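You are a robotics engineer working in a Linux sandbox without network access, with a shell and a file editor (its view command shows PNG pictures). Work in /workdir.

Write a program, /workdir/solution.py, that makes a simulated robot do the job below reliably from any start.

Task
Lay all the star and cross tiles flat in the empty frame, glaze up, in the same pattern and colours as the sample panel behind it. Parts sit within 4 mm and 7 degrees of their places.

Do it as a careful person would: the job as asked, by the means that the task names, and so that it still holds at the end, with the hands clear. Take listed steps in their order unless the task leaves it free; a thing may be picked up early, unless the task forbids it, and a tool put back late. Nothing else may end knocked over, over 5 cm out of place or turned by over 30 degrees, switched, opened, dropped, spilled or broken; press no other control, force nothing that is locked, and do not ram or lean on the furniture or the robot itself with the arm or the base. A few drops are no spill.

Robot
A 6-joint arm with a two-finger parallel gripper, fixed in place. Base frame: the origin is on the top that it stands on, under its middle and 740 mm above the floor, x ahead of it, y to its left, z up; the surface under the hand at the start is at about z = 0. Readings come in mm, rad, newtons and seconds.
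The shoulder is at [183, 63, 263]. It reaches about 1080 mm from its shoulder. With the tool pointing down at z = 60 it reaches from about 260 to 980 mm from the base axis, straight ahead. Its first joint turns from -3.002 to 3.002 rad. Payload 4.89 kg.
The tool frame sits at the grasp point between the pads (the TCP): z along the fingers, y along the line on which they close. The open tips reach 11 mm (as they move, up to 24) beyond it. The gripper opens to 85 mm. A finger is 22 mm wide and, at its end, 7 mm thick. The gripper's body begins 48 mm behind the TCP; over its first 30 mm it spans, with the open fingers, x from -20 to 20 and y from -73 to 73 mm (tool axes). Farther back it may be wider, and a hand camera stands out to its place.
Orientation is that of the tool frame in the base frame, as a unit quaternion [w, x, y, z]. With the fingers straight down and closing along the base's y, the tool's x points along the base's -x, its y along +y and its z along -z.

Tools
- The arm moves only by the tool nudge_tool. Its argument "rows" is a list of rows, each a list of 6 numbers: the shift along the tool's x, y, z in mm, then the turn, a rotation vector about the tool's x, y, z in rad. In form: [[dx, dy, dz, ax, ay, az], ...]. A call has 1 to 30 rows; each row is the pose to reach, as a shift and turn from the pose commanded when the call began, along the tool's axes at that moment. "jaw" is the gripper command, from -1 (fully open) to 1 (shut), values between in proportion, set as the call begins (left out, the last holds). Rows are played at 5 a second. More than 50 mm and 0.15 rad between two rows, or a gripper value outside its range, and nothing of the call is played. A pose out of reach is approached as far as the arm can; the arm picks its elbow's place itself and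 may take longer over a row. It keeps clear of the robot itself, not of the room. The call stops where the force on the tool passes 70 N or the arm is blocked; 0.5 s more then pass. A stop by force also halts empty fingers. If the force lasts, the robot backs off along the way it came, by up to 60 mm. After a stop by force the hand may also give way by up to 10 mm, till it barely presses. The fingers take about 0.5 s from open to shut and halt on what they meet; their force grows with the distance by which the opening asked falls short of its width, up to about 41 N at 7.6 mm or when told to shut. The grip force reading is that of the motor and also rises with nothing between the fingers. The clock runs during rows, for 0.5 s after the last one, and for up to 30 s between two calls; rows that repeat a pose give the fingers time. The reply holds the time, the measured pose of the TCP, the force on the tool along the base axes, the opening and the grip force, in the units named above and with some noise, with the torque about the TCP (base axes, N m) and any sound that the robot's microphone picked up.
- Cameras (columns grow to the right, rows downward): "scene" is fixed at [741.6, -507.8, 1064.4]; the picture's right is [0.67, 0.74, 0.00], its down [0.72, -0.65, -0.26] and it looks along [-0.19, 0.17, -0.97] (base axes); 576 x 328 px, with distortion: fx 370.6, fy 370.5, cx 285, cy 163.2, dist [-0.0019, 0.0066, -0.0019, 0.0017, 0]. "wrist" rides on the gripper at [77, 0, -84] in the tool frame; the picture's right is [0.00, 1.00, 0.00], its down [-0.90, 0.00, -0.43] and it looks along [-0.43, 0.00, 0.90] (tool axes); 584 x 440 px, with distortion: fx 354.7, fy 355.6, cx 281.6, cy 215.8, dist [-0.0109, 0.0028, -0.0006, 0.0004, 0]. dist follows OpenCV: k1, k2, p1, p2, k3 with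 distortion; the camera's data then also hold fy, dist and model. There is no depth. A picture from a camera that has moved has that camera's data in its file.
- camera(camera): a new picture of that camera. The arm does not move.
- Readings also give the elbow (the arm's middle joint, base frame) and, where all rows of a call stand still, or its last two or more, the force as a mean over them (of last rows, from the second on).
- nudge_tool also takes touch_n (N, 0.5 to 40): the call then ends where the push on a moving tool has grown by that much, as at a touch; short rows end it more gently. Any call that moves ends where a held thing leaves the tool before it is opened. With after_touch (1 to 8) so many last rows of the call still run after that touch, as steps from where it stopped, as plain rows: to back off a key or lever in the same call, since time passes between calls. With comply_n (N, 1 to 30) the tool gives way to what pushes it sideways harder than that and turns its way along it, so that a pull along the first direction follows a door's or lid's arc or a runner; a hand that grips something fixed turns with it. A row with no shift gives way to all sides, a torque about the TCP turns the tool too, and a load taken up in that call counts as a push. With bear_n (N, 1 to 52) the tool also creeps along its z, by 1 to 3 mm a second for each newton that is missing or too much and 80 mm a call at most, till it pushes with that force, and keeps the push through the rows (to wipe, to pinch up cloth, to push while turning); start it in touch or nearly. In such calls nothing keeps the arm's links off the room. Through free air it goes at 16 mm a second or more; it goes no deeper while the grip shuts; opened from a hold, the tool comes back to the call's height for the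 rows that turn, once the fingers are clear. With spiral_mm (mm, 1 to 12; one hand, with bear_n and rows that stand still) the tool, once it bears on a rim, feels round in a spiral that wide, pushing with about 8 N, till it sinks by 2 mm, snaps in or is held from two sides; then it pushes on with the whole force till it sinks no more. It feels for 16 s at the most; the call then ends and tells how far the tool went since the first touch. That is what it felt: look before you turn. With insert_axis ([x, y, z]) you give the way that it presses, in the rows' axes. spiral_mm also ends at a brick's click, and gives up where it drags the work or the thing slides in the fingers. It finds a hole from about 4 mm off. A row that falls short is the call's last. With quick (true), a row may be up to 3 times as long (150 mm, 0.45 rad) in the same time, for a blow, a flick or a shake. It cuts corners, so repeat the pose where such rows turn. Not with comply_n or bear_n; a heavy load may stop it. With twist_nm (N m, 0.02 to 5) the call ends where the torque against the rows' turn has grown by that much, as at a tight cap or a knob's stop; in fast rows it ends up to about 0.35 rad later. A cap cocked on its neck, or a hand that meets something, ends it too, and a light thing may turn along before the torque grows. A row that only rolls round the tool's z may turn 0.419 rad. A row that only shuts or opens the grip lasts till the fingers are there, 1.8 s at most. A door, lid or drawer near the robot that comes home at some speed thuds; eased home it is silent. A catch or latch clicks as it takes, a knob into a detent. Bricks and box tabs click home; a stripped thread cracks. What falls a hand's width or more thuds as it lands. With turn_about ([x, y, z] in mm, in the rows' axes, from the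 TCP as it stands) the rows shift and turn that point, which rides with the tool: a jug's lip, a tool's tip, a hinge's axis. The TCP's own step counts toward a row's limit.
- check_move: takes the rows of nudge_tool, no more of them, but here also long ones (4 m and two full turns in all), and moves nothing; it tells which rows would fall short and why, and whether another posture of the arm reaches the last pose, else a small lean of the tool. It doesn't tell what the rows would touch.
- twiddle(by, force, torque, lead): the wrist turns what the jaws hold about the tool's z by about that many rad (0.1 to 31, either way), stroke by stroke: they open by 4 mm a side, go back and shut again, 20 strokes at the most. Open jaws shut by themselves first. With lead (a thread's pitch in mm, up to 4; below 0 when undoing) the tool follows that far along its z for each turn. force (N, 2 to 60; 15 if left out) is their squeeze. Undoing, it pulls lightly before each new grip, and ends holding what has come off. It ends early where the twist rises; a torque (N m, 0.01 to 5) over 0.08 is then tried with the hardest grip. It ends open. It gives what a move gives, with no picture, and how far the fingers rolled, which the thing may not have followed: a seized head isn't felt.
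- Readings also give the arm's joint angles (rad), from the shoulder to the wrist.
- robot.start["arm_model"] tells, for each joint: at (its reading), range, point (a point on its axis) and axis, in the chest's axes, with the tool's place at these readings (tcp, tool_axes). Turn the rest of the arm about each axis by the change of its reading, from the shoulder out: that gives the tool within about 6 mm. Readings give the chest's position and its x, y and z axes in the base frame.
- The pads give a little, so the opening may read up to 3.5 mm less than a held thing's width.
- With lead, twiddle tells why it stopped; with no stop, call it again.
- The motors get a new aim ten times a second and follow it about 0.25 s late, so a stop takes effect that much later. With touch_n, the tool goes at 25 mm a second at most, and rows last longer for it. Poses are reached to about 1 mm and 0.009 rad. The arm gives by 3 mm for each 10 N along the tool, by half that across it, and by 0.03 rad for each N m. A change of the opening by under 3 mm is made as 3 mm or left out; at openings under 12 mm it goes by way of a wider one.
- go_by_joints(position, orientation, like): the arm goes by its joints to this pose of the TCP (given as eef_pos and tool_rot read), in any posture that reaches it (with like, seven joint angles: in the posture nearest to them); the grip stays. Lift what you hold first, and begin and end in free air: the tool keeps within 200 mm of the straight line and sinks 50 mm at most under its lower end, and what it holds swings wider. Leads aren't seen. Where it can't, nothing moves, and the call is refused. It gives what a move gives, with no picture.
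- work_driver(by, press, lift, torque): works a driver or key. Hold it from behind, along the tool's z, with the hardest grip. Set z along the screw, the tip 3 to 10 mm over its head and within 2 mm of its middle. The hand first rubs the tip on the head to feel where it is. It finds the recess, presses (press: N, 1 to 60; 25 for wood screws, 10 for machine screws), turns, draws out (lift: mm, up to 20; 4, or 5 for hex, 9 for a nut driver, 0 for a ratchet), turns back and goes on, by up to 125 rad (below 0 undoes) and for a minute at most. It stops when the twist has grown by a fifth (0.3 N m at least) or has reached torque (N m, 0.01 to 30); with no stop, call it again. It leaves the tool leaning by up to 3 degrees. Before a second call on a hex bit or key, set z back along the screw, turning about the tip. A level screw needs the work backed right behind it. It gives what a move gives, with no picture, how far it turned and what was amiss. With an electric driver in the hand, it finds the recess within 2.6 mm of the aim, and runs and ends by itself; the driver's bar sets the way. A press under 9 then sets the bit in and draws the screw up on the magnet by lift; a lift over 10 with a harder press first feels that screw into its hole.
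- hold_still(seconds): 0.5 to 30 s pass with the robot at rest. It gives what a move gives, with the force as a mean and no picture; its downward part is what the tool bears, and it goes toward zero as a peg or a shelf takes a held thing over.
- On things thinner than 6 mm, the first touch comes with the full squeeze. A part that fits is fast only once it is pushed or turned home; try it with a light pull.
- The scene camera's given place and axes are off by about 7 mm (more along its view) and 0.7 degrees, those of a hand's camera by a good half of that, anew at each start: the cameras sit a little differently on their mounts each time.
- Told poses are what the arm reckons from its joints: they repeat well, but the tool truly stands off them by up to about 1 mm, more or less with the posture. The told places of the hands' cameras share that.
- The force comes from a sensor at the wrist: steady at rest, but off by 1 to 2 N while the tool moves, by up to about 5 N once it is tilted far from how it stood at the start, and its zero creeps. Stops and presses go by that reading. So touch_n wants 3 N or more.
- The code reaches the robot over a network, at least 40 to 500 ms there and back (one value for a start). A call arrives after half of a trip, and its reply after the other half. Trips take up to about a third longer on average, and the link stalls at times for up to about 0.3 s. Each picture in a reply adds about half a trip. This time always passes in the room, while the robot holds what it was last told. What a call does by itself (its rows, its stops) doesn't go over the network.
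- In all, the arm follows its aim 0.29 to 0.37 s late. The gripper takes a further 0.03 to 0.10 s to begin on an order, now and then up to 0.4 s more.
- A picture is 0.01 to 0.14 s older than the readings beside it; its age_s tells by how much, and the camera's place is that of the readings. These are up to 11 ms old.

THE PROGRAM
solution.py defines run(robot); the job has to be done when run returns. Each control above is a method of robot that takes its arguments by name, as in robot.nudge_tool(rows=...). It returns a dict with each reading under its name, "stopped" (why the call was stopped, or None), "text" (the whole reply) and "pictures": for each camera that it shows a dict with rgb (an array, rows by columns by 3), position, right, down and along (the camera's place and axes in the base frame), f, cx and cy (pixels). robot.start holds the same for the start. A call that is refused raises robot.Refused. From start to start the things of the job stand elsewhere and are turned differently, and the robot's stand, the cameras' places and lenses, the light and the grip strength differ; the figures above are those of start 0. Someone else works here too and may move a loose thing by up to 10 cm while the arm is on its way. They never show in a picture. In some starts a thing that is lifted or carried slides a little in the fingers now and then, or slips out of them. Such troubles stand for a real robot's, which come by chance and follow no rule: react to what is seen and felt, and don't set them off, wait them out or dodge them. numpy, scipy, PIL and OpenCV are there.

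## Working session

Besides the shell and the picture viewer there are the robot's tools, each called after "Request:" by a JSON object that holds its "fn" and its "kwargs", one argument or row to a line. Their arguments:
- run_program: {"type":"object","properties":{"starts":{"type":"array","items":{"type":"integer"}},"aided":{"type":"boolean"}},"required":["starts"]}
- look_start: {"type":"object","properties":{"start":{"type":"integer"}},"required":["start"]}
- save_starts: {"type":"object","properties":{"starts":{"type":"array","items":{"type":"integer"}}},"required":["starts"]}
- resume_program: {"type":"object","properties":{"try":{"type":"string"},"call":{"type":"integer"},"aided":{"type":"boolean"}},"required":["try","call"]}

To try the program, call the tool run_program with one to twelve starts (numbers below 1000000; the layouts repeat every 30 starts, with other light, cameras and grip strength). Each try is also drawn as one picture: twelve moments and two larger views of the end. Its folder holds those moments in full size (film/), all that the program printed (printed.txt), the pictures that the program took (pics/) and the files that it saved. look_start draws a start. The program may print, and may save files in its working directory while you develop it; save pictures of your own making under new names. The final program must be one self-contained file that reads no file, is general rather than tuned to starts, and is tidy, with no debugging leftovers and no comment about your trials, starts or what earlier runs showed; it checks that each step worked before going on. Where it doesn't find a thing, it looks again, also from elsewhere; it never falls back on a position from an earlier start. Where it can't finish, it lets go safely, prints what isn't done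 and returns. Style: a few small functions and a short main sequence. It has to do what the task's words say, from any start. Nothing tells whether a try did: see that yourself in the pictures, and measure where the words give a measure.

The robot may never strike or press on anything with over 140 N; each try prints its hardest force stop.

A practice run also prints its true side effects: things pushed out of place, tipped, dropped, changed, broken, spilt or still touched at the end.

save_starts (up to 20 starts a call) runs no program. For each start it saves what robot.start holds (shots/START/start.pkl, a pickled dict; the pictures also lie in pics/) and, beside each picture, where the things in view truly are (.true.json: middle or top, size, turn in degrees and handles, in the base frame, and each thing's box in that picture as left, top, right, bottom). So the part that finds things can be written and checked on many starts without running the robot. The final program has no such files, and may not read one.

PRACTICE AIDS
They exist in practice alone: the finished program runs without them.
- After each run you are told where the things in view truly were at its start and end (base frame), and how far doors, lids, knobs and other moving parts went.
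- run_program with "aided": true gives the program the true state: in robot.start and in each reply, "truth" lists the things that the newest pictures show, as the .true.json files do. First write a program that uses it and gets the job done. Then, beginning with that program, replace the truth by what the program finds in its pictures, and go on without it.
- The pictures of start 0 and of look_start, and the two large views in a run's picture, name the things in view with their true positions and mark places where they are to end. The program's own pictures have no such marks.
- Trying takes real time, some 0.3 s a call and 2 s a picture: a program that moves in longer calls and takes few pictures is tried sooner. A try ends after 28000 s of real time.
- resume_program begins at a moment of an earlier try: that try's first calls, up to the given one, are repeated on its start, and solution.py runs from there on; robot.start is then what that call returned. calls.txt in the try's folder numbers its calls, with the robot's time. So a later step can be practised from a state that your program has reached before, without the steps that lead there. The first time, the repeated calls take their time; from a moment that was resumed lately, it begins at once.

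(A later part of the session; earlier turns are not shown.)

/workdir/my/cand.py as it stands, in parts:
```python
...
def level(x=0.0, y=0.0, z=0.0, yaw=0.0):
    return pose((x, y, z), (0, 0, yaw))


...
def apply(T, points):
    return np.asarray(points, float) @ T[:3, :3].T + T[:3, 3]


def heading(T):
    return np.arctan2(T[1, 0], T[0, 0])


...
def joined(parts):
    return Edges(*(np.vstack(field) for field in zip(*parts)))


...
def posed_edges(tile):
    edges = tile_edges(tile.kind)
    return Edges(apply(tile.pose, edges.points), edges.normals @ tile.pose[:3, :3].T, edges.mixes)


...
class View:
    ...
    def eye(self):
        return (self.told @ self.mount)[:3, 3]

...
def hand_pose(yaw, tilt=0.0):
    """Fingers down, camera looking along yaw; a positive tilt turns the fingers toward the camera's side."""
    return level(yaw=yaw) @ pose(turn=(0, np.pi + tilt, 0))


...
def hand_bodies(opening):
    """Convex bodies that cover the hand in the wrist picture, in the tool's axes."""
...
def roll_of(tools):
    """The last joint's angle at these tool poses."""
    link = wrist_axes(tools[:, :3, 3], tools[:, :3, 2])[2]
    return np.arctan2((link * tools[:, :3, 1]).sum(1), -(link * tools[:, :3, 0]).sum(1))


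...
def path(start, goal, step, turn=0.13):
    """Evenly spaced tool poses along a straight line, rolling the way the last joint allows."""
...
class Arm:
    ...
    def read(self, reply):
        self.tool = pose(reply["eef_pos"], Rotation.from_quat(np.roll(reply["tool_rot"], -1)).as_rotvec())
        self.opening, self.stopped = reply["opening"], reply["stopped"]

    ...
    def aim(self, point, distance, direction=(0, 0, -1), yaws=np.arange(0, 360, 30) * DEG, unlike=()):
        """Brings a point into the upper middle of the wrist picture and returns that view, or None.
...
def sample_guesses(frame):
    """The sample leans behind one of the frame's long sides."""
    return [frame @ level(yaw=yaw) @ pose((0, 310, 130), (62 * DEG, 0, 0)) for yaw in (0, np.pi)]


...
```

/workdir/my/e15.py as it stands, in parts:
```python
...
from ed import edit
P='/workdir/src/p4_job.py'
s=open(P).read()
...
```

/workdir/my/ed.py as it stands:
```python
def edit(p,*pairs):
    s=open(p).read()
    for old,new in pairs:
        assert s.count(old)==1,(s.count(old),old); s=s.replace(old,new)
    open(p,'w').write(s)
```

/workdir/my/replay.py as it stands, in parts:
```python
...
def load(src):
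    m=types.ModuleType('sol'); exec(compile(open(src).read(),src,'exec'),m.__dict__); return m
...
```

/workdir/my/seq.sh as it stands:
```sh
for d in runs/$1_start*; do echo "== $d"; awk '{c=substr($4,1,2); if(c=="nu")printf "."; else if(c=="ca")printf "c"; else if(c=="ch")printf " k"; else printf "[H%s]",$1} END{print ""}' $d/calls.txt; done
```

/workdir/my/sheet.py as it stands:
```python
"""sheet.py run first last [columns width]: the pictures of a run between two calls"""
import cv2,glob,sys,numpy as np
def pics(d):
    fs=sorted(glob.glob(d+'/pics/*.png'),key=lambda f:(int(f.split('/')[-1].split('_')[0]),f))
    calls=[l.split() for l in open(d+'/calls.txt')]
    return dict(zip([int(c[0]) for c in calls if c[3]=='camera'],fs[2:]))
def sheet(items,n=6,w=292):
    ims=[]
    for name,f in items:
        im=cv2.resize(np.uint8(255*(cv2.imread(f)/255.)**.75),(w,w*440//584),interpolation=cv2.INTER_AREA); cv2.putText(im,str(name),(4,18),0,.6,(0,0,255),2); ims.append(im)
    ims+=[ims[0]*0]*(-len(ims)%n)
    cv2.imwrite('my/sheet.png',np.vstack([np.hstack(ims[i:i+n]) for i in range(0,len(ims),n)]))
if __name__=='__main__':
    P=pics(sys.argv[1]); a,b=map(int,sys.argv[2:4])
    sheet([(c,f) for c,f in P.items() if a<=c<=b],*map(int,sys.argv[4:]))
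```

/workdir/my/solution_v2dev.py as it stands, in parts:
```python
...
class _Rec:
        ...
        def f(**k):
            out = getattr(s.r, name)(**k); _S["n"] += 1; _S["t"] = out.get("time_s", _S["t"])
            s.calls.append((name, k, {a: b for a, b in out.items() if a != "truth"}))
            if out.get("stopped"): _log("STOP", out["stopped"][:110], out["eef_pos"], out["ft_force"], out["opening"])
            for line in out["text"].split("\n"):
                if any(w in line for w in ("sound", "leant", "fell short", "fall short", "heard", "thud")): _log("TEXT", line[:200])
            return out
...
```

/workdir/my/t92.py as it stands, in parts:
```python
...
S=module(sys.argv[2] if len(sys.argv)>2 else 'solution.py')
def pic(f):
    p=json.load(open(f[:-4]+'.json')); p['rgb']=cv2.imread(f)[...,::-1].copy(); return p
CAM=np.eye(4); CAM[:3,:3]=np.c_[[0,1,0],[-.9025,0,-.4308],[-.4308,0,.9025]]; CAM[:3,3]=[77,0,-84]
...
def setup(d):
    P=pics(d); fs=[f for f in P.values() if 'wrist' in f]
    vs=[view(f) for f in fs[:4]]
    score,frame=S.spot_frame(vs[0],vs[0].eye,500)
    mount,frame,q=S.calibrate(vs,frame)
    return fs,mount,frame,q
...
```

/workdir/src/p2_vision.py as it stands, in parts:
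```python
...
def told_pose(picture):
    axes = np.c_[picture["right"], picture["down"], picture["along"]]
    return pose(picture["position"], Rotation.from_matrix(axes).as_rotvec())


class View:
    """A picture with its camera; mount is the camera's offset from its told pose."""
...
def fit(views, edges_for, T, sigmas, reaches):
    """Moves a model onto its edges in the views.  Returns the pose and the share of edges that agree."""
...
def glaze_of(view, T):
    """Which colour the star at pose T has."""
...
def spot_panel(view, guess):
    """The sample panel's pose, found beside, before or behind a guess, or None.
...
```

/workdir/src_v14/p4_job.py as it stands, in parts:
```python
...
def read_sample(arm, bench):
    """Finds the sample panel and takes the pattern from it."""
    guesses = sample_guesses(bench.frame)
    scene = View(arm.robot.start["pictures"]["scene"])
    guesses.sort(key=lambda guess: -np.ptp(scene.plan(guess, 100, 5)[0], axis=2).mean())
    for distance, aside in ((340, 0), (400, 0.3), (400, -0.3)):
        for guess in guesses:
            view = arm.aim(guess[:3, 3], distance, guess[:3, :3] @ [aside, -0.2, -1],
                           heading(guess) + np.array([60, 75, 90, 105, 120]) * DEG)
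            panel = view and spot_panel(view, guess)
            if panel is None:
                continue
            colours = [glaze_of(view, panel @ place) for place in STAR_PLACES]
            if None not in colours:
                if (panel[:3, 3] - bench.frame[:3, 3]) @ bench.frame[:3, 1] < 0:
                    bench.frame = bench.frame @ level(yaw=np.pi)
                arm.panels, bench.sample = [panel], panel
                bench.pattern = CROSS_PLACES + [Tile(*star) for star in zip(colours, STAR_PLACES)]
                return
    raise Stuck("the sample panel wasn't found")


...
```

```bash
cd /workdir && cat > my/t98.py <<'E'
import sys,glob; sys.argv=[sys.argv[0],'x','my/cand.py']+sys.argv[1:]
sys.path.insert(0,'my')
from t92 import *
from multiprocessing import Pool
from collections import Counter
F=[(527,227,4),(215,541,51),(525,-248,3),(478,210,-1),(184,566,45),(566,-184,-45),(305,528,93),(542,-233,0),(278,-537,-94),(533,-269,2),(356,524,95),(249,-488,-91),(290,-535,-87),(527,171,2),(270,-528,-91)]
class A(S.Arm):
    def __init__(s,tool): s.tool,s.mount,s.camera,s.opening,s.asked=tool,np.eye(4),CAM,85,85
    def follow(s,tools,opening=None,**o): s.tool=tools[-1]; return True
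    def look(s): return True
def one(seed):
    rng=np.random.default_rng(seed); x,y,a=F[seed%len(F)]; r=rng.uniform(0,100); b=rng.uniform(0,6.3)
    frame=S.level(x+r*np.cos(b),y+r*np.sin(b),0,np.radians(a+rng.uniform(-6,6)))
    arm=A(S.level(x-40,y,330)@S.hand_pose(rng.uniform(-3,3)))
    arm.panels,arm.hub=S.sample_guesses(frame),frame[:3,3]
    outward,way=np.arctan2(frame[1,3],frame[0,3])-0.25,-np.sign(S.roll_of(arm.tool[None])[0]+1e-9); res=''
    for turn,distance,lean,aside in S.ALL_ROUND:
        facing=S.level(*frame[:3,3],outward+way*turn); p,ray=S.apply(facing,(0,aside,0)),facing[:3,:3]@(lean,0,-1)
        v=arm.aim(p,distance,ray,S.heading(facing)+np.array([-.3,0,.3]))
        res+='.' if v else 'w' if arm.aim(p,distance,ray,S.heading(facing)+np.array([-.9,-.6,.6,.9])) else 'a' if arm.aim(p,distance,ray) else '-'
    g=S.sample_guesses(frame)[0]; res+=' '
    for distance,aside in ((340,0),(400,.3),(400,-.3)):
        res+='.' if arm.aim(g[:3,3],distance,g[:3,:3]@[aside,-.2,-1],S.heading(g)+np.array([60,75,90,105,120])*S.DEG) else '-'
    return res
if __name__=='__main__':
    with Pool(2) as p: print(Counter(p.map(one,range(600))))
E
OMP_NUM_THREADS=1 timeout 570 python3 my/t98.py
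```

```text
Counter({'.... ...': 591, '.... -..': 7, '.... ---': 2})
```

```bash
cd /workdir && python3 - <<'E'
import sys; sys.path.insert(0,'my')
from ed import edit
edit('src/p4_job.py',('''    for distance, aside in ((340, 0), (400, 0.3), (400, -0.3)):
        for guess in guesses:
            view = arm.aim(guess[:3, 3], distance, guess[:3, :3] @ [aside, -0.2, -1],
''','''    for distance, lean in ((340, (0, -0.2)), (400, (0.3, -0.2)), (400, (-0.3, -0.2)), (320, (0, -0.8))):
        for guess in guesses:
            view = arm.aim(guess[:3, 3], distance, guess[:3, :3] @ (*lean, -1),
'''))
edit('my/t98.py',("for distance,aside in ((340,0),(400,.3),(400,-.3)):","for distance,aside,dn in ((340,0,-.2),(400,.3,-.2),(400,-.3,-.2),(320,0,-.8),(270,0,-.2),(480,0,-.5)):"),("[aside,-.2,-1]","[aside,dn,-1]"),("    return res\n","    if '-' in res: print(res,frame[:2,3].round(),np.degrees(S.heading(frame)).round())\n    return res\n"))
E
OMP_NUM_THREADS=1 timeout 570 python3 my/t98.py | grep -v '^.... \.' | tail -14
```

```text
.... -..--. [ 580. -348.] 7.0
.... -----. [402. 551.] 101.0
.... -..--. [393. 605.] 100.0
.... -..--. [406. 511.] 97.0
.... -..--. [381. 616.] 99.0
.... -..--. [369. 530.] 101.0
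.... -..--. [408. 532.] 98.0
.... -..--. [383. 507.] 101.0
.... -----. [414. 512.] 101.0
Counter({'.... ......': 586, '.... -..--.': 7, '.... ...--.': 3, '.... -----.': 2, '.... ....-.': 2})
```

```bash
cd /workdir && python3 - <<'E'
import sys; sys.path.insert(0,'my')
from ed import edit
edit('src/p4_job.py',("(320, (0, -0.8))","(480, (0, -0.5))"))
E
(cd src && cat p1_things.py p2_vision.py p3_arm.py p4_job.py > ../my/cand.py)
cat > my/t99.py <<'E'
import sys; sys.argv=[sys.argv[0],'x','my/cand.py']
sys.path.insert(0,'my')
from t92 import *
edges=S.joined([S.posed_edges(p) for p in S.CROSS_PLACES])
for d,idx in (('runs/055_start204',range(4,10)),('runs/053_start186',[4]),('runs/053_start189',[4]),('runs/053_start194',[4]),('runs/055_start207',[4]),('runs/054_start197',[4])):
  fs,mount,frame,q=setup(d)
  for i in idx:
    out=[]
    for k in (1,0.7):
        p=pic(fs[i]); p['rgb']=cv2.GaussianBlur(cv2.resize(p['rgb'],None,fx=k,fy=k,interpolation=cv2.INTER_AREA),(0,0),0.01 if k==1 else .6)
        for n in ('f','fy'): p[n]*=k
        for n in ('cx','cy'): p[n]=(p[n]+.5)*k-.5
        tool=S.told_pose(p)@np.linalg.inv(CAM); v=S.View(p,mount,[S.apply(tool,b) for b in S.hand_bodies(85)])
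        g=max(S.sample_guesses(frame),key=lambda g:(g[:3,3]-frame[:3,3])@v.told[:3,2]); T=S.spot_panel(v,g)
        out.append(None if T is None else (round(float(S.fit([v],lambda _:edges,T,3*S.FREE,(1,))[1]),2),T[:3,3].round().tolist(),''.join(S.glaze_of(v,T@p)[0] for p in S.STAR_PLACES)))
    print(d[-3:],i,*out)
E
python3 my/t99.py; ./build.sh final && python3 my/lint.py && cp -r src src_v15 && cp solution.py my/solution_final_v15.py; diff my/solution_final_v14.py solution.py
```

```text
204 4 (0.92, [529.0, 529.0, 132.0], 'wybbyw') (0.91, [529.0, 529.0, 132.0], 'wybbyw')
204 5 None None
204 6 (0.92, [529.0, 529.0, 132.0], 'wybbyw') (0.92, [529.0, 529.0, 132.0], 'wybbyw')
204 7 None None
204 8 (0.93, [530.0, 529.0, 132.0], 'wybbyw') (0.93, [530.0, 529.0, 132.0], 'wybbyw')
204 9 None None
186 4 (0.9, [-36.0, 784.0, 133.0], 'wybbyw') (0.91, [-36.0, 784.0, 133.0], 'wybbyw')
189 4 (0.9, [-35.0, 784.0, 132.0], 'wybbyw') (0.92, [-35.0, 784.0, 132.0], 'wybbyw')
194 4 (0.89, [530.0, 528.0, 133.0], 'wybbyw') (0.91, [530.0, 528.0, 133.0], 'wybbyw')
207 4 (0.86, [530.0, 579.0, 132.0], 'wybbyw') (0.89, [530.0, 579.0, 132.0], 'wybbyw')
197 4 (0.86, [530.0, 80.0, 132.0], 'wybbyw') (0.9, [530.0, 80.0, 132.0], 'wybbyw')
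long matches 28
long stand_up 30
1810 lines
521c521
<     return "blue" if blue > 1.3 * red else "yellow" if red > 1.4 * blue else "white"
---
>     return "blue" if blue > 1.55 * red else "yellow" if red > 1.45 * blue else "white"
620,621c620,623
<     """The sample panel's pose, found near a guess, or None."""
<     plan, _ = view.plan(guess, 260, 3)
---
>     """The sample panel's pose, found beside, before or behind a guess, or None.
> 
>     As the pattern repeats, a fit that is off by a tile still agrees with over half of the edges.
>     """
622a625,627
>     planes = [guess @ level(z=depth) for depth in range(-160, 141, 20)]
>     roughs = [(score, plane @ offset) for plane in planes
>               for score, offset in matches(view.plan(plane, 280, 3)[0], stencils, [CONTRAST["cross"]], 3, 0.3)]
624,626c629,631
<     for _, offset in matches(plan, stencils, [CONTRAST["cross"]], 3, 0.3):
<         panel, quality = fit([view], lambda _: edges, guess @ offset, 3 * FREE, (9, 7, 5, 3, 2, 1, 1))
<         if quality > 0.6:
---
>     for _, rough in sorted(roughs, key=lambda match: -match[0])[:8]:
>         panel, quality = fit([view], lambda _: edges, rough, 3 * FREE, (9, 7, 5, 3, 2, 1, 1))
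>         if quality > 0.72:
1177c1182
<     for distance, aside in ((340, 0), (400, 0.3), (400, -0.3)):
---
>     for distance, lean in ((340, (0, -0.2)), (400, (0.3, -0.2)), (400, (-0.3, -0.2)), (480, (0, -0.5))):
1179c1184
<             view = arm.aim(guess[:3, 3], distance, guess[:3, :3] @ [aside, -0.2, -1],
---
>             view = arm.aim(guess[:3, 3], distance, guess[:3, :3] @ (*lean, -1),
```

Request:
{"fn": "run_program", "kwargs": {
  "starts": [204,234,216,244,235,227,237,242,225,252,260]
}}

```text
start 204: the program ran to its end; ended at 673 s after 407 calls; force stops 0; side effects: none; picture: runs/056_start204/film.png
truly, at the start (base frame, mm): tile frame middle [527.0, 171.0, 13.0], turned 2.0 degrees; corner tile middle [410.0, 374.0, 7.0], turned -13.0 degrees; corner tile middle [474.0, 410.0, 7.0], turned -2.0 degrees; corner tile middle [519.0, 320.0, 7.0], turned 115.0 degrees; corner tile middle [599.0, 365.0, 7.0], turned 121.0 degrees; edge tile middle [733.0, 246.0, 7.0], turned -7.0 degrees; edge tile middle [759.0, 337.0, 7.0], turned 8.0 degrees; edge tile middle [746.0, 422.0, 7.0], turned -3.0 degrees; edge tile middle [857.0, 269.0, 7.0], turned 3.0 degrees; edge tile middle [906.0, 331.0, 7.0], turned -10.0 degrees; edge tile middle [843.0, 405.0, 7.0], turned -11.0 degrees; white star tile middle [197.0, 255.0, 7.0], turned 6.0 degrees; yellow star tile middle [323.0, 117.0, 7.0], turned -9.0 degrees; blue star tile middle [324.0, 400.0, 7.0], turned 1.0 degrees; blue star tile middle [216.0, 94.0, 7.0], turned -2.0 degrees; yellow star tile middle [205.0, 376.0, 7.0], turned 33.0 degrees
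truly, at the end (base frame, mm): tile frame middle [527.0, 171.0, 13.0], turned 2.0 degrees; corner tile middle [424.0, 228.0, 23.0], turned -89.0 degrees; corner tile middle [626.0, 234.0, 23.0], turned -178.0 degrees; corner tile middle [428.0, 107.0, 23.0], turned 1.0 degrees; corner tile middle [628.0, 113.0, 23.0], turned 92.0 degrees; edge tile middle [427.0, 169.0, 23.0], turned -88.0 degrees; edge tile middle [488.0, 110.0, 23.0], turned 1.0 degrees; edge tile middle [568.0, 112.0, 23.0], turned 1.0 degrees; edge tile middle [485.0, 230.0, 23.0], turned -178.0 degrees; edge tile middle [626.0, 174.0, 23.0], turned 91.0 degrees; edge tile middle [564.0, 233.0, 23.0], turned -178.0 degrees; white star tile middle [447.0, 129.0, 23.0], turned -43.0 degrees; yellow star tile middle [527.0, 212.0, 23.0], turned 1.0 degrees; blue star tile middle [607.0, 133.0, 23.0], turned -44.0 degrees; blue star tile middle [445.0, 208.0, 23.0], turned 47.0 degrees; yellow star tile middle [527.0, 131.0, 23.0], turned 2.0 degrees
All tiles lie in the frame as in the sample.

start 234: the program ran to its end; ended at 559 s after 330 calls; force stops 0; side effects: none; picture: runs/056_start234/film.png
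truly, at the start (base frame, mm): tile frame middle [527.0, 171.0, 13.0], turned 2.0 degrees; corner tile middle [410.0, 374.0, 7.0], turned -13.0 degrees; corner tile middle [474.0, 410.0, 7.0], turned -2.0 degrees; corner tile middle [519.0, 320.0, 7.0], turned 115.0 degrees; corner tile middle [599.0, 365.0, 7.0], turned 121.0 degrees; edge tile middle [733.0, 246.0, 7.0], turned -7.0 degrees; edge tile middle [759.0, 337.0, 7.0], turned 8.0 degrees; edge tile middle [746.0, 422.0, 7.0], turned -3.0 degrees; edge tile middle [857.0, 269.0, 7.0], turned 3.0 degrees; edge tile middle [906.0, 331.0, 7.0], turned -10.0 degrees; edge tile middle [843.0, 405.0, 7.0], turned -11.0 degrees; white star tile middle [197.0, 255.0, 7.0], turned 6.0 degrees; yellow star tile middle [323.0, 117.0, 7.0], turned -9.0 degrees; blue star tile middle [324.0, 400.0, 7.0], turned 1.0 degrees; blue star tile middle [216.0, 94.0, 7.0], turned -2.0 degrees; yellow star tile middle [205.0, 376.0, 7.0], turned 33.0 degrees
truly, at the end (base frame, mm): tile frame middle [527.0, 171.0, 13.0], turned 2.0 degrees; corner tile middle [425.0, 230.0, 23.0], turned -89.0 degrees; corner tile middle [626.0, 233.0, 23.0], turned -178.0 degrees; corner tile middle [428.0, 108.0, 23.0], turned 1.0 degrees; corner tile middle [629.0, 114.0, 23.0], turned 92.0 degrees; edge tile middle [427.0, 169.0, 23.0], turned -89.0 degrees; edge tile middle [489.0, 109.0, 23.0], turned 1.0 degrees; edge tile middle [569.0, 112.0, 23.0], turned 1.0 degrees; edge tile middle [485.0, 230.0, 23.0], turned -179.0 degrees; edge tile middle [626.0, 174.0, 23.0], turned 91.0 degrees; edge tile middle [566.0, 232.0, 23.0], turned -179.0 degrees; white star tile middle [448.0, 129.0, 23.0], turned -44.0 degrees; yellow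 star tile middle [526.0, 210.0, 23.0], turned 1.0 degrees; blue star tile middle [608.0, 133.0, 23.0], turned -44.0 degrees; blue star tile middle [446.0, 209.0, 23.0], turned 47.0 degrees; yellow star tile middle [528.0, 131.0, 23.0], turned 1.0 degrees
All tiles lie in the frame as in the sample.

start 216: the program ran to its end; ended at 571 s after 356 calls; force stops 0; side effects: none; picture: runs/056_start216/film.png
truly, at the start (base frame, mm): tile frame middle [215.0, 541.0, 13.0], turned 51.0 degrees; corner tile middle [-3.0, 616.0, 7.0], turned 41.0 degrees; corner tile middle [69.0, 611.0, 7.0], turned 40.0 degrees; corner tile middle [54.0, 694.0, 7.0], turned 69.0 degrees; corner tile middle [110.0, 775.0, 7.0], turned 39.0 degrees; edge tile middle [339.0, 708.0, 7.0], turned 24.0 degrees; edge tile middle [258.0, 794.0, 7.0], turned 37.0 degrees; edge tile middle [189.0, 838.0, 7.0], turned 31.0 degrees; edge tile middle [413.0, 782.0, 7.0], turned -124.0 degrees; edge tile middle [377.0, 860.0, 7.0], turned 68.0 degrees; edge tile middle [191.0, 955.0, 7.0], turned 28.0 degrees; white star tile middle [-84.0, 352.0, 7.0], turned 49.0 degrees; yellow star tile middle [82.0, 367.0, 7.0], turned -118.0 degrees; blue star tile middle [-104.0, 561.0, 7.0], turned 34.0 degrees; blue star tile middle [127.0, 259.0, 7.0], turned 55.0 degrees; yellow star tile middle [-154.0, 451.0, 7.0], turned 61.0 degrees
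truly, at the end (base frame, mm): tile frame middle [215.0, 541.0, 13.0], turned 51.0 degrees; corner tile middle [232.0, 657.0, 23.0], turned -129.0 degrees; corner tile middle [326.0, 582.0, 23.0], turned 141.0 degrees; corner tile middle [198.0, 424.0, 23.0], turned 50.0 degrees; corner tile middle [106.0, 503.0, 23.0], turned -41.0 degrees; edge tile middle [151.0, 464.0, 23.0], turned -40.0 degrees; edge tile middle [237.0, 472.0, 23.0], turned 50.0 degrees; edge tile middle [288.0, 533.0, 23.0], turned 51.0 degrees; edge tile middle [144.0, 549.0, 23.0], turned -129.0 degrees; edge tile middle [194.0, 611.0, 23.0], turned -129.0 degrees; edge tile middle [278.0, 619.0, 23.0], turned 141.0 degrees; white star tile middle [196.0, 454.0, 23.0], turned 6.0 degrees; yellow star tile middle [185.0, 567.0, 23.0], turned -129.0 degrees; blue star tile middle [134.0, 505.0, 23.0], turned 6.0 degrees; blue star tile middle [296.0, 578.0, 23.0], turned 51.0 degrees; yellow star tile middle [246.0, 515.0, 23.0], turned 6.0 degrees
All tiles lie in the frame as in the sample.

start 244: the program ran to its end; ended at 689 s after 381 calls; force stops 0; side effects: none; picture: runs/056_start244/film.png
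truly, at the start (base frame, mm): tile frame middle [533.0, -269.0, 13.0], turned 2.0 degrees; corner tile middle [424.0, -64.0, 7.0], turned -15.0 degrees; corner tile middle [503.0, -87.0, 7.0], turned -135.0 degrees; corner tile middle [648.0, -129.0, 7.0], turned 7.0 degrees; corner tile middle [589.0, -40.0, 7.0], turned -35.0 degrees; edge tile middle [744.0, -220.0, 7.0], turned 8.0 degrees; edge tile middle [756.0, -128.0, 7.0], turned -11.0 degrees; edge tile middle [757.0, -22.0, 7.0], turned 14.0 degrees; edge tile middle [852.0, -226.0, 7.0], turned -8.0 degrees; edge tile middle [892.0, -116.0, 7.0], turned 19.0 degrees; edge tile middle [862.0, -37.0, 7.0], turned 13.0 degrees; white star tile middle [205.0, -186.0, 7.0], turned 2.0 degrees; yellow star tile middle [313.0, -351.0, 7.0], turned -24.0 degrees; blue star tile middle [322.0, -55.0, 7.0], turned 18.0 degrees; blue star tile middle [173.0, -289.0, 7.0], turned -11.0 degrees; yellow star tile middle [205.0, -82.0, 7.0], turned 5.0 degrees
truly, at the end (base frame, mm): tile frame middle [533.0, -269.0, 13.0], turned 2.0 degrees; corner tile middle [632.0, -205.0, 23.0], turned -178.0 degrees; corner tile middle [636.0, -327.0, 23.0], turned 92.0 degrees; corner tile middle [435.0, -334.0, 23.0], turned 2.0 degrees; corner tile middle [430.0, -214.0, 23.0], turned -87.0 degrees; edge tile middle [434.0, -273.0, 23.0], turned -88.0 degrees; edge tile middle [496.0, -331.0, 23.0], turned 2.0 degrees; edge tile middle [575.0, -328.0, 23.0], turned 2.0 degrees; edge tile middle [492.0, -212.0, 23.0], turned -178.0 degrees; edge tile middle [572.0, -210.0, 23.0], turned -178.0 degrees; edge tile middle [633.0, -266.0, 23.0], turned 92.0 degrees; white star tile middle [457.0, -314.0, 23.0], turned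 2.0 degrees; yellow star tile middle [532.0, -232.0, 23.0], turned 2.0 degrees; blue star tile middle [615.0, -307.0, 23.0], turned 2.0 degrees; blue star tile middle [452.0, -235.0, 23.0], turned 47.0 degrees; yellow star tile middle [535.0, -310.0, 23.0], turned 1.0 degrees
All tiles lie in the frame as in the sample.

start 235: the program ran to its end; ended at 595 s after 320 calls; force stops 0; side effects: none; picture: runs/056_start235/film.png
truly, at the start (base frame, mm): tile frame middle [210.0, 536.0, 13.0], turned 47.0 degrees; corner tile middle [-22.0, 625.0, 7.0], turned -58.0 degrees; corner tile middle [33.0, 652.0, 7.0], turned 41.0 degrees; corner tile middle [122.0, 679.0, 7.0], turned -21.0 degrees; corner tile middle [157.0, 743.0, 7.0], turned 55.0 degrees; edge tile middle [291.0, 744.0, 7.0], turned 49.0 degrees; edge tile middle [257.0, 798.0, 7.0], turned 49.0 degrees; edge tile middle [206.0, 855.0, 7.0], turned 42.0 degrees; edge tile middle [390.0, 813.0, 7.0], turned 47.0 degrees; edge tile middle [345.0, 856.0, 7.0], turned 46.0 degrees; edge tile middle [291.0, 918.0, 7.0], turned 39.0 degrees; white star tile middle [-71.0, 360.0, 7.0], turned 57.0 degrees; yellow star tile middle [91.0, 352.0, 7.0], turned 31.0 degrees; blue star tile middle [-73.0, 536.0, 7.0], turned 31.0 degrees; blue star tile middle [-9.0, 261.0, 7.0], turned 44.0 degrees; yellow star tile middle [-202.0, 444.0, 7.0], turned 87.0 degrees
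truly, at the end (base frame, mm): tile frame middle [210.0, 536.0, 13.0], turned 47.0 degrees; corner tile middle [233.0, 650.0, 23.0], turned -133.0 degrees; corner tile middle [322.0, 569.0, 23.0], turned 137.0 degrees; corner tile middle [185.0, 421.0, 23.0], turned 48.0 degrees; corner tile middle [97.0, 503.0, 23.0], turned -43.0 degrees; edge tile middle [142.0, 463.0, 23.0], turned -43.0 degrees; edge tile middle [226.0, 466.0, 23.0], turned 47.0 degrees; edge tile middle [280.0, 524.0, 23.0], turned 47.0 degrees; edge tile middle [139.0, 547.0, 23.0], turned -133.0 degrees; edge tile middle [193.0, 606.0, 23.0], turned -133.0 degrees; edge tile middle [277.0, 609.0, 23.0], turned 138.0 degrees; white star tile middle [184.0, 451.0, 23.0], turned 47.0 degrees; yellow star tile middle [182.0, 565.0, 23.0], turned 47.0 degrees; blue star tile middle [294.0, 568.0, 23.0], turned 2.0 degrees; blue star tile middle [126.0, 504.0, 23.0], turned 47.0 degrees; yellow star tile middle [237.0, 509.0, 23.0], turned 47.0 degrees
All tiles lie in the frame as in the sample.

start 227: the program ran to its end; ended at 676 s after 333 calls; force stops 0; side effects: none; picture: runs/056_start227/film.png
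truly, at the start (base frame, mm): tile frame middle [536.0, -261.0, 13.0], turned 0.0 degrees; corner tile middle [410.0, -64.0, 7.0], turned 4.0 degrees; corner tile middle [499.0, -44.0, 7.0], turned 153.0 degrees; corner tile middle [568.0, -55.0, 7.0], turned 8.0 degrees; corner tile middle [566.0, -126.0, 7.0], turned 4.0 degrees; edge tile middle [751.0, -217.0, 7.0], turned 28.0 degrees; edge tile middle [731.0, -114.0, 7.0], turned -6.0 degrees; edge tile middle [723.0, -13.0, 7.0], turned 23.0 degrees; edge tile middle [877.0, -187.0, 7.0], turned 10.0 degrees; edge tile middle [891.0, -119.0, 7.0], turned 1.0 degrees; edge tile middle [905.0, -49.0, 7.0], turned -14.0 degrees; white star tile middle [207.0, -187.0, 7.0], turned -3.0 degrees; yellow star tile middle [323.0, -387.0, 7.0], turned -14.0 degrees; blue star tile middle [314.0, -49.0, 7.0], turned 9.0 degrees; blue star tile middle [177.0, -330.0, 7.0], turned 1.0 degrees; yellow star tile middle [192.0, -64.0, 7.0], turned -1.0 degrees
truly, at the end (base frame, mm): tile frame middle [536.0, -261.0, 13.0], turned 0.0 degrees; corner tile middle [435.0, -200.0, 23.0], turned -92.0 degrees; corner tile middle [637.0, -202.0, 23.0], turned -179.0 degrees; corner tile middle [637.0, -321.0, 23.0], turned 90.0 degrees; corner tile middle [436.0, -321.0, 23.0], turned 0.0 degrees; edge tile middle [437.0, -261.0, 23.0], turned -90.0 degrees; edge tile middle [496.0, -321.0, 23.0], turned 0.0 degrees; edge tile middle [577.0, -321.0, 23.0], turned 0.0 degrees; edge tile middle [496.0, -201.0, 23.0], turned 180.0 degrees; edge tile middle [576.0, -201.0, 23.0], turned -180.0 degrees; edge tile middle [637.0, -261.0, 23.0], turned 90.0 degrees; white star tile middle [458.0, -301.0, 23.0], turned 0.0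 degrees; yellow star tile middle [537.0, -219.0, 23.0], turned 0.0 degrees; blue star tile middle [617.0, -301.0, 23.0], turned 0.0 degrees; blue star tile middle [458.0, -220.0, 23.0], turned 45.0 degrees; yellow star tile middle [537.0, -300.0, 23.0], turned 0.0 degrees
All tiles lie in the frame as in the sample.

start 237: the program ran to its end; ended at 585 s after 349 calls; force stops 0; side effects: none; picture: runs/056_start237/film.png
truly, at the start (base frame, mm): tile frame middle [541.0, 238.0, 13.0], turned 1.0 degrees; corner tile middle [437.0, 446.0, 7.0], turned 1.0 degrees; corner tile middle [507.0, 395.0, 7.0], turned -10.0 degrees; corner tile middle [495.0, 468.0, 7.0], turned -14.0 degrees; corner tile middle [621.0, 428.0, 7.0], turned 25.0 degrees; edge tile middle [758.0, 305.0, 7.0], turned 3.0 degrees; edge tile middle [723.0, 377.0, 7.0], turned -2.0 degrees; edge tile middle [722.0, 483.0, 7.0], turned 28.0 degrees; edge tile middle [892.0, 286.0, 7.0], turned -26.0 degrees; edge tile middle [817.0, 377.0, 7.0], turned -4.0 degrees; edge tile middle [879.0, 478.0, 7.0], turned -20.0 degrees; white star tile middle [214.0, 308.0, 7.0], turned -1.0 degrees; yellow star tile middle [323.0, 95.0, 7.0], turned -21.0 degrees; blue star tile middle [310.0, 462.0, 7.0], turned 23.0 degrees; blue star tile middle [183.0, 136.0, 7.0], turned -37.0 degrees; yellow star tile middle [173.0, 444.0, 7.0], turned 99.0 degrees
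truly, at the end (base frame, mm): tile frame middle [541.0, 238.0, 13.0], turned 1.0 degrees; corner tile middle [641.0, 300.0, 23.0], turned -179.0 degrees; corner tile middle [442.0, 177.0, 23.0], turned 0.0 degrees; corner tile middle [440.0, 297.0, 23.0], turned -91.0 degrees; corner tile middle [642.0, 181.0, 23.0], turned 90.0 degrees; edge tile middle [502.0, 178.0, 23.0], turned 1.0 degrees; edge tile middle [440.0, 237.0, 23.0], turned -89.0 degrees; edge tile middle [582.0, 178.0, 23.0], turned 1.0 degrees; edge tile middle [580.0, 299.0, 23.0], turned -179.0 degrees; edge tile middle [501.0, 298.0, 23.0], turned -179.0 degrees; edge tile middle [641.0, 240.0, 23.0], turned 91.0 degrees; white star tile middle [463.0, 198.0, 23.0], turned -44.0 degrees; yellow star tile middle [541.0, 279.0, 23.0], turned 1.0 degrees; blue star tile middle [621.0, 200.0, 23.0], turned 0.0 degrees; blue star tile middle [461.0, 277.0, 23.0], turned 0.0 degrees; yellow star tile middle [542.0, 198.0, 23.0], turned 46.0 degrees
All tiles lie in the frame as in the sample.

start 242: the program ran to its end; ended at 788 s after 418 calls; force stops 0; side effects: none; picture: runs/056_start242/film.png
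truly, at the start (base frame, mm): tile frame middle [278.0, -537.0, 13.0], turned -94.0 degrees; corner tile middle [433.0, -427.0, 7.0], turned -64.0 degrees; corner tile middle [470.0, -502.0, 7.0], turned -103.0 degrees; corner tile middle [428.0, -581.0, 7.0], turned -78.0 degrees; corner tile middle [427.0, -654.0, 7.0], turned -88.0 degrees; edge tile middle [313.0, -739.0, 7.0], turned -83.0 degrees; edge tile middle [377.0, -740.0, 7.0], turned -100.0 degrees; edge tile middle [500.0, -744.0, 7.0], turned -107.0 degrees; edge tile middle [266.0, -901.0, 7.0], turned -74.0 degrees; edge tile middle [374.0, -872.0, 7.0], turned -115.0 degrees; edge tile middle [511.0, -864.0, 7.0], turned -68.0 degrees; white star tile middle [302.0, -191.0, 7.0], turned -84.0 degrees; yellow star tile middle [200.0, -318.0, 7.0], turned -106.0 degrees; blue star tile middle [458.0, -345.0, 7.0], turned -86.0 degrees; blue star tile middle [190.0, -161.0, 7.0], turned -103.0 degrees; yellow star tile middle [448.0, -178.0, 7.0], turned -68.0 degrees
truly, at the end (base frame, mm): tile frame middle [278.0, -537.0, 13.0], turned -94.0 degrees; corner tile middle [210.0, -632.0, 23.0], turned -3.0 degrees; corner tile middle [330.0, -641.0, 23.0], turned 86.0 degrees; corner tile middle [225.0, -431.0, 23.0], turned -93.0 degrees; corner tile middle [345.0, -442.0, 23.0], turned 175.0 degrees; edge tile middle [284.0, -437.0, 23.0], turned 176.0 degrees; edge tile middle [221.0, -492.0, 23.0], turned -95.0 degrees; edge tile middle [215.0, -572.0, 23.0], turned -94.0 degrees; edge tile middle [333.0, -580.0, 23.0], turned 86.0 degrees; edge tile middle [339.0, -500.0, 23.0], turned 85.0 degrees; edge tile middle [269.0, -637.0, 23.0], turned -5.0 degrees; white star tile middle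 [243.0, -454.0, 23.0], turned -94.0 degrees; yellow star tile middle [317.0, -539.0, 23.0], turned -94.0 degrees; blue star tile middle [230.0, -613.0, 23.0], turned -139.0 degrees; blue star tile middle [321.0, -459.0, 23.0], turned -94.0 degrees; yellow star tile middle [236.0, -533.0, 23.0], turned -95.0 degrees
All tiles lie in the frame as in the sample.

start 225: the program ran to its end; ended at 644 s after 342 calls; force stops 0; side effects: none; picture: runs/056_start225/film.png
truly, at the start (base frame, mm): tile frame middle [305.0, 528.0, 13.0], turned 93.0 degrees; corner tile middle [156.0, 403.0, 7.0], turned 104.0 degrees; corner tile middle [158.0, 487.0, 7.0], turned 98.0 degrees; corner tile middle [154.0, 570.0, 7.0], turned 107.0 degrees; corner tile middle [136.0, 677.0, 7.0], turned 98.0 degrees; edge tile middle [354.0, 757.0, 7.0], turned 96.0 degrees; edge tile middle [288.0, 727.0, 7.0], turned 90.0 degrees; edge tile middle [197.0, 742.0, 7.0], turned 85.0 degrees; edge tile middle [297.0, 905.0, 7.0], turned 91.0 degrees; edge tile middle [216.0, 849.0, 7.0], turned 74.0 degrees; edge tile middle [54.0, 794.0, 7.0], turned 72.0 degrees; white star tile middle [294.0, 187.0, 7.0], turned 90.0 degrees; yellow star tile middle [503.0, 362.0, 7.0], turned 81.0 degrees; blue star tile middle [179.0, 316.0, 7.0], turned 88.0 degrees; blue star tile middle [425.0, 170.0, 7.0], turned 66.0 degrees; yellow star tile middle [191.0, 164.0, 7.0], turned 106.0 degrees
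truly, at the end (base frame, mm): tile frame middle [305.0, 528.0, 13.0], turned 93.0 degrees; corner tile middle [239.0, 626.0, 23.0], turned -87.0 degrees; corner tile middle [359.0, 631.0, 23.0], turned -177.0 degrees; corner tile middle [371.0, 432.0, 23.0], turned 94.0 degrees; corner tile middle [250.0, 424.0, 23.0], turned 3.0 degrees; edge tile middle [248.0, 486.0, 23.0], turned -87.0 degrees; edge tile middle [310.0, 428.0, 23.0], turned 4.0 degrees; edge tile middle [366.0, 491.0, 23.0], turned 94.0 degrees; edge tile middle [299.0, 628.0, 23.0], turned -176.0 degrees; edge tile middle [362.0, 571.0, 23.0], turned 93.0 degrees; edge tile middle [243.0, 566.0, 23.0], turned -87.0 degrees; white star tile middle [348.0, 450.0, 23.0], turned 138.0 degrees; yellow star tile middle [264.0, 527.0, 23.0], turned 93.0 degrees; blue star tile middle [340.0, 610.0, 23.0], turned 93.0 degrees; blue star tile middle [269.0, 447.0, 23.0], turned 93.0 degrees; yellow star tile middle [343.0, 530.0, 23.0], turned 138.0 degrees
All tiles lie in the frame as in the sample.

start 252: the program ran to its end; ended at 534 s after 332 calls; force stops 0; side effects: none; picture: runs/056_start252/film.png
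truly, at the start (base frame, mm): tile frame middle [356.0, 524.0, 13.0], turned 95.0 degrees; corner tile middle [146.0, 428.0, 7.0], turned -57.0 degrees; corner tile middle [167.0, 489.0, 7.0], turned 96.0 degrees; corner tile middle [174.0, 567.0, 7.0], turned -146.0 degrees; corner tile middle [209.0, 671.0, 7.0], turned 77.0 degrees; edge tile middle [291.0, 747.0, 7.0], turned -57.0 degrees; edge tile middle [207.0, 764.0, 7.0], turned 87.0 degrees; edge tile middle [145.0, 713.0, 7.0], turned 99.0 degrees; edge tile middle [362.0, 858.0, 7.0], turned 84.0 degrees; edge tile middle [243.0, 888.0, 7.0], turned 113.0 degrees; edge tile middle [10.0, 754.0, 7.0], turned 79.0 degrees; white star tile middle [294.0, 188.0, 7.0], turned 99.0 degrees; yellow star tile middle [435.0, 308.0, 7.0], turned 99.0 degrees; blue star tile middle [164.0, 320.0, 7.0], turned 113.0 degrees; blue star tile middle [415.0, 165.0, 7.0], turned 63.0 degrees; yellow star tile middle [145.0, 169.0, 7.0], turned 118.0 degrees
truly, at the end (base frame, mm): tile frame middle [356.0, 524.0, 13.0], turned 95.0 degrees; corner tile middle [287.0, 619.0, 23.0], turned -85.0 degrees; corner tile middle [408.0, 630.0, 23.0], turned -175.0 degrees; corner tile middle [306.0, 417.0, 23.0], turned 6.0 degrees; corner tile middle [426.0, 429.0, 23.0], turned 96.0 degrees; edge tile middle [365.0, 424.0, 23.0], turned 5.0 degrees; edge tile middle [300.0, 478.0, 23.0], turned -85.0 degrees; edge tile middle [420.0, 490.0, 23.0], turned 95.0 degrees; edge tile middle [414.0, 569.0, 23.0], turned 95.0 degrees; edge tile middle [293.0, 558.0, 23.0], turned -84.0 degrees; edge tile middle [347.0, 624.0, 23.0], turned -175.0 degrees; white star tile middle [404.0, 448.0, 23.0], turned 141.0 degrees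; yellow star tile middle [316.0, 520.0, 23.0], turned 140.0 degrees; blue star tile middle [390.0, 607.0, 23.0], turned 95.0 degrees; blue star tile middle [324.0, 440.0, 23.0], turned 95.0 degrees; yellow star tile middle [396.0, 528.0, 23.0], turned 140.0 degrees
All tiles lie in the frame as in the sample.

start 260: the program ran to its end; ended at 738 s after 394 calls; force stops 0; side effects: none; picture: runs/056_start260/film.png
truly, at the start (base frame, mm): tile frame middle [290.0, -535.0, 13.0], turned -87.0 degrees; corner tile middle [432.0, -418.0, 7.0], turned -85.0 degrees; corner tile middle [461.0, -498.0, 7.0], turned -77.0 degrees; corner tile middle [444.0, -567.0, 7.0], turned 26.0 degrees; corner tile middle [451.0, -642.0, 7.0], turned -78.0 degrees; edge tile middle [288.0, -754.0, 7.0], turned -94.0 degrees; edge tile middle [373.0, -761.0, 7.0], turned -102.0 degrees; edge tile middle [455.0, -742.0, 7.0], turned -75.0 degrees; edge tile middle [295.0, -903.0, 7.0], turned -96.0 degrees; edge tile middle [378.0, -860.0, 7.0], turned -115.0 degrees; edge tile middle [471.0, -837.0, 7.0], turned -87.0 degrees; white star tile middle [309.0, -179.0, 7.0], turned -83.0 degrees; yellow star tile middle [166.0, -313.0, 7.0], turned -91.0 degrees; blue star tile middle [420.0, -315.0, 7.0], turned -73.0 degrees; blue star tile middle [178.0, -209.0, 7.0], turned -95.0 degrees; yellow star tile middle [505.0, -203.0, 7.0], turned -76.0 degrees
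truly, at the end (base frame, mm): tile frame middle [290.0, -535.0, 13.0], turned -87.0 degrees; corner tile middle [357.0, -632.0, 23.0], turned 92.0 degrees; corner tile middle [237.0, -640.0, 23.0], turned 3.0 degrees; corner tile middle [224.0, -439.0, 23.0], turned -86.0 degrees; corner tile middle [346.0, -431.0, 23.0], turned -177.0 degrees; edge tile middle [285.0, -435.0, 23.0], turned -177.0 degrees; edge tile middle [228.0, -499.0, 23.0], turned -87.0 degrees; edge tile middle [232.0, -578.0, 23.0], turned -87.0 degrees; edge tile middle [297.0, -635.0, 23.0], turned 5.0 degrees; edge tile middle [348.0, -492.0, 23.0], turned 94.0 degrees; edge tile middle [353.0, -572.0, 23.0], turned 94.0 degrees; white star tile middle [246.0, -457.0, 23.0], turned -87.0 degrees; yellow star tile middle [332.0, -533.0, 23.0], turned -87.0 degrees; blue star tile middle [257.0, -618.0, 23.0], turned -86.0 degrees; blue star tile middle [327.0, -453.0, 23.0], turned -86.0 degrees; yellow star tile middle [252.0, -537.0, 23.0], turned -132.0 degrees
All tiles lie in the frame as in the sample.
```

```bash
cd /workdir && cat > my/t100.py <<'E'
import numpy as np
D={204:"527 171 2|424 228 -89;626 234 -178;428 107 1;628 113 92|427 169 -88;488 110 1;568 112 1;485 230 -178;626 174 91;564 233 -178|447 129 -43;527 212 1;607 133 -44;445 208 47;527 131 2",
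234:"527 171 2|425 230 -89;626 233 -178;428 108 1;629 114 92|427 169 -89;489 109 1;569 112 1;485 230 -179;626 174 91;566 232 -179|448 129 -44;526 210 1;608 133 -44;446 209 47;528 131 1",
216:"215 541 51|232 657 -129;326 582 141;198 424 50;106 503 -41|151 464 -40;237 472 50;288 533 51;144 549 -129;194 611 -129;278 619 141|196 454 6;185 567 -129;134 505 6;296 578 51;246 515 6",
244:"533 -269 2|632 -205 -178;636 -327 92;435 -334 2;430 -214 -87|434 -273 -88;496 -331 2;575 -328 2;492 -212 -178;572 -210 -178;633 -266 92|457 -314 2;532 -232 2;615 -307 2;452 -235 47;535 -310 1",
235:"210 536 47|233 650 -133;322 569 137;185 421 48;97 503 -43|142 463 -43;226 466 47;280 524 47;139 547 -133;193 606 -133;277 609 138|184 451 47;182 565 47;294 568 2;126 504 47;237 509 47",
227:"536 -261 0|435 -200 -92;637 -202 -179;637 -321 90;436 -321 0|437 -261 -90;496 -321 0;577 -321 0;496 -201 180;576 -201 -180;637 -261 90|458 -301 0;537 -219 0;617 -301 0;458 -220 45;537 -300 0",
237:"541 238 1|641 300 -179;442 177 0;440 297 -91;642 181 90|502 178 1;440 237 -89;582 178 1;580 299 -179;501 298 -179;641 240 91|463 198 -44;541 279 1;621 200 0;461 277 0;542 198 46",
242:"278 -537 -94|210 -632 -3;330 -641 86;225 -431 -93;345 -442 175|284 -437 176;221 -492 -95;215 -572 -94;333 -580 86;339 -500 85;269 -637 -5|243 -454 -94;317 -539 -94;230 -613 -139;321 -459 -94;236 -533 -95",
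225:"305 528 93|239 626 -87;359 631 -177;371 432 94;250 424 3|248 486 -87;310 428 4;366 491 94;299 628 -176;362 571 93;243 566 -87|348 450 138;264 527 93;340 610 93;269 447 93;343 530 138",
252:"356 524 95|287 619 -85;408 630 -175;306 417 6;426 429 96|365 424 5;300 478 -85;420 490 95;414 569 95;293 558 -84;347 624 -175|404 448 141;316 520 140;390 607 95;324 440 95;396 528 140",
260:"290 -535 -87|357 -632 92;237 -640 3;224 -439 -86;346 -431 -177|285 -435 -177;228 -499 -87;232 -578 -87;297 -635 5;348 -492 94;353 -572 94|246 -457 -87;332 -533 -87;257 -618 -86;327 -453 -86;252 -537 -132"}
exec('P='+open('my/t90.py').read().split('\nP=')[1])
E
python3 my/t100.py; bash my/seq.sh 056 | grep -o '== .*\|\[H[0-9]*\]' | tr '\n' ' '; echo
python3 - <<'E'
import sys,glob,json; sys.path.insert(0,'/workdir/my')
import os; os.chdir('/workdir')
from sheet import *
items=[]
for d in sorted(glob.glob('runs/056_start*')):
    fs=[f for f in pics(d).values() if 'wrist' in f]
    s=next(f for f in fs[3:] if json.load(open(f[:-4]+'.json'))['along'][2]>-0.8)
    items+=[(d[-3:],s),(d[-3:],fs[-1])]
sheet(items,6,270)
E
```

```text
204 places 15 worst mm 1.9 worst deg 1.0
234 places 15 worst mm 2.1 worst deg 1.0
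216 places 15 worst mm 2.4 worst deg 2.0
244 places 15 worst mm 3.4 worst deg 1.0
235 places 15 worst mm 2.3 worst deg 1.0
227 places 15 worst mm 2.2 worst deg 2.0
237 places 15 worst mm 1.9 worst deg 2.0
242 places 15 worst mm 2.7 worst deg 1.0
225 places 15 worst mm 1.9 worst deg 1.0
252 places 15 worst mm 2.2 worst deg 1.0
260 places 15 worst mm 2.9 worst deg 2.0
== runs/056_start204 [H178] [H307] == runs/056_start216 == runs/056_start225 == runs/056_start227 == runs/056_start234 [H194] [H250] == runs/056_start235 == runs/056_start237 == runs/056_start242 [H108] [H301] [H313] == runs/056_start244 [H168] [H208] [H228] == runs/056_start252 == runs/056_start260 [H123] [H219] [H337] 
```

View /workdir/my/sheet.png

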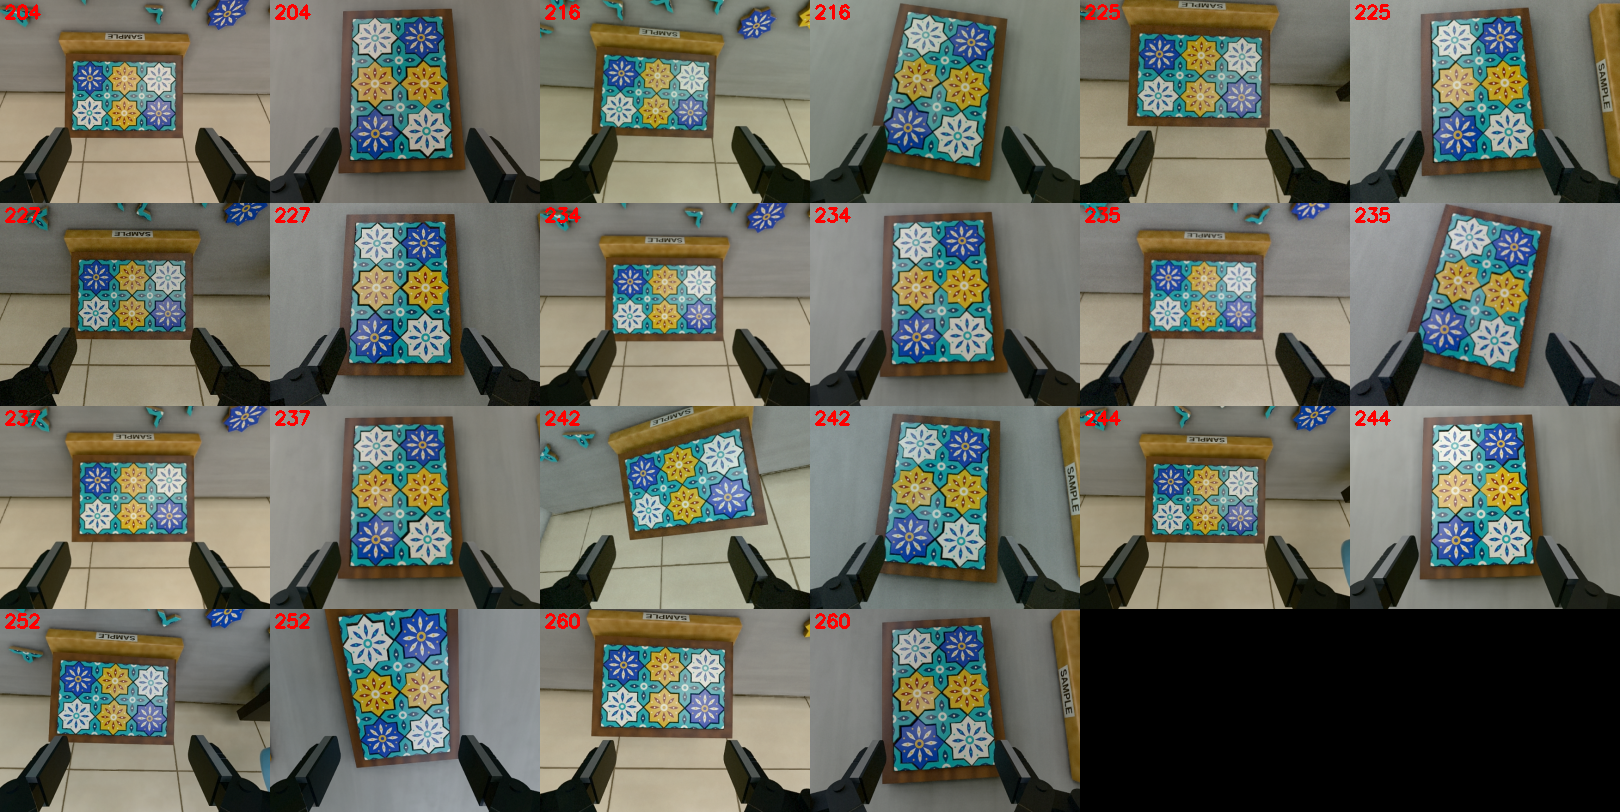

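```bash
cd /workdir && cat > my/t101.py <<'E'
import sys; sys.path.insert(0,'my')
from sheet import *
items=[]
for s,hs in ((204,(178,307)),(234,(194,250)),(242,(108,301,313)),(244,(168,208,228)),(260,(123,219,337))):
    d=f'runs/056_start{s}'; P=pics(d); cs=sorted(P); L=[l.split()[3][:2] for l in open(d+'/calls.txt')]
    for h in hs:
        k=next(i for i,c in enumerate(cs) if c>h)
        items+=[(f'{s}:{c}',P[c]) for c in cs[k-1:k+2]]
        print(s,h,' '.join(L[cs[k-1]-1:cs[k]]))
sheet(items,6,270)
E
python3 my/t101.py
```

```text
204 178 ca ch nu nu nu nu ho nu ca
204 307 ca ch nu nu nu nu ho nu ca
234 194 ca ch nu nu nu nu ho nu ca
234 250 ca nu nu nu ho nu nu ca
242 108 ca nu nu nu ho nu nu ca
242 301 ca nu nu nu nu ho nu nu nu ca
242 313 ca ch nu nu nu nu ho nu ca
244 168 ca nu nu nu ho nu nu ca
244 208 ca ch nu nu nu nu ho nu ca
244 228 ca nu nu nu ho nu nu ca
260 123 ca ch nu nu nu nu ho nu ca
260 219 ca ch nu nu nu nu ho nu ca
260 337 ca ch nu nu nu nu nu ho nu ca
```

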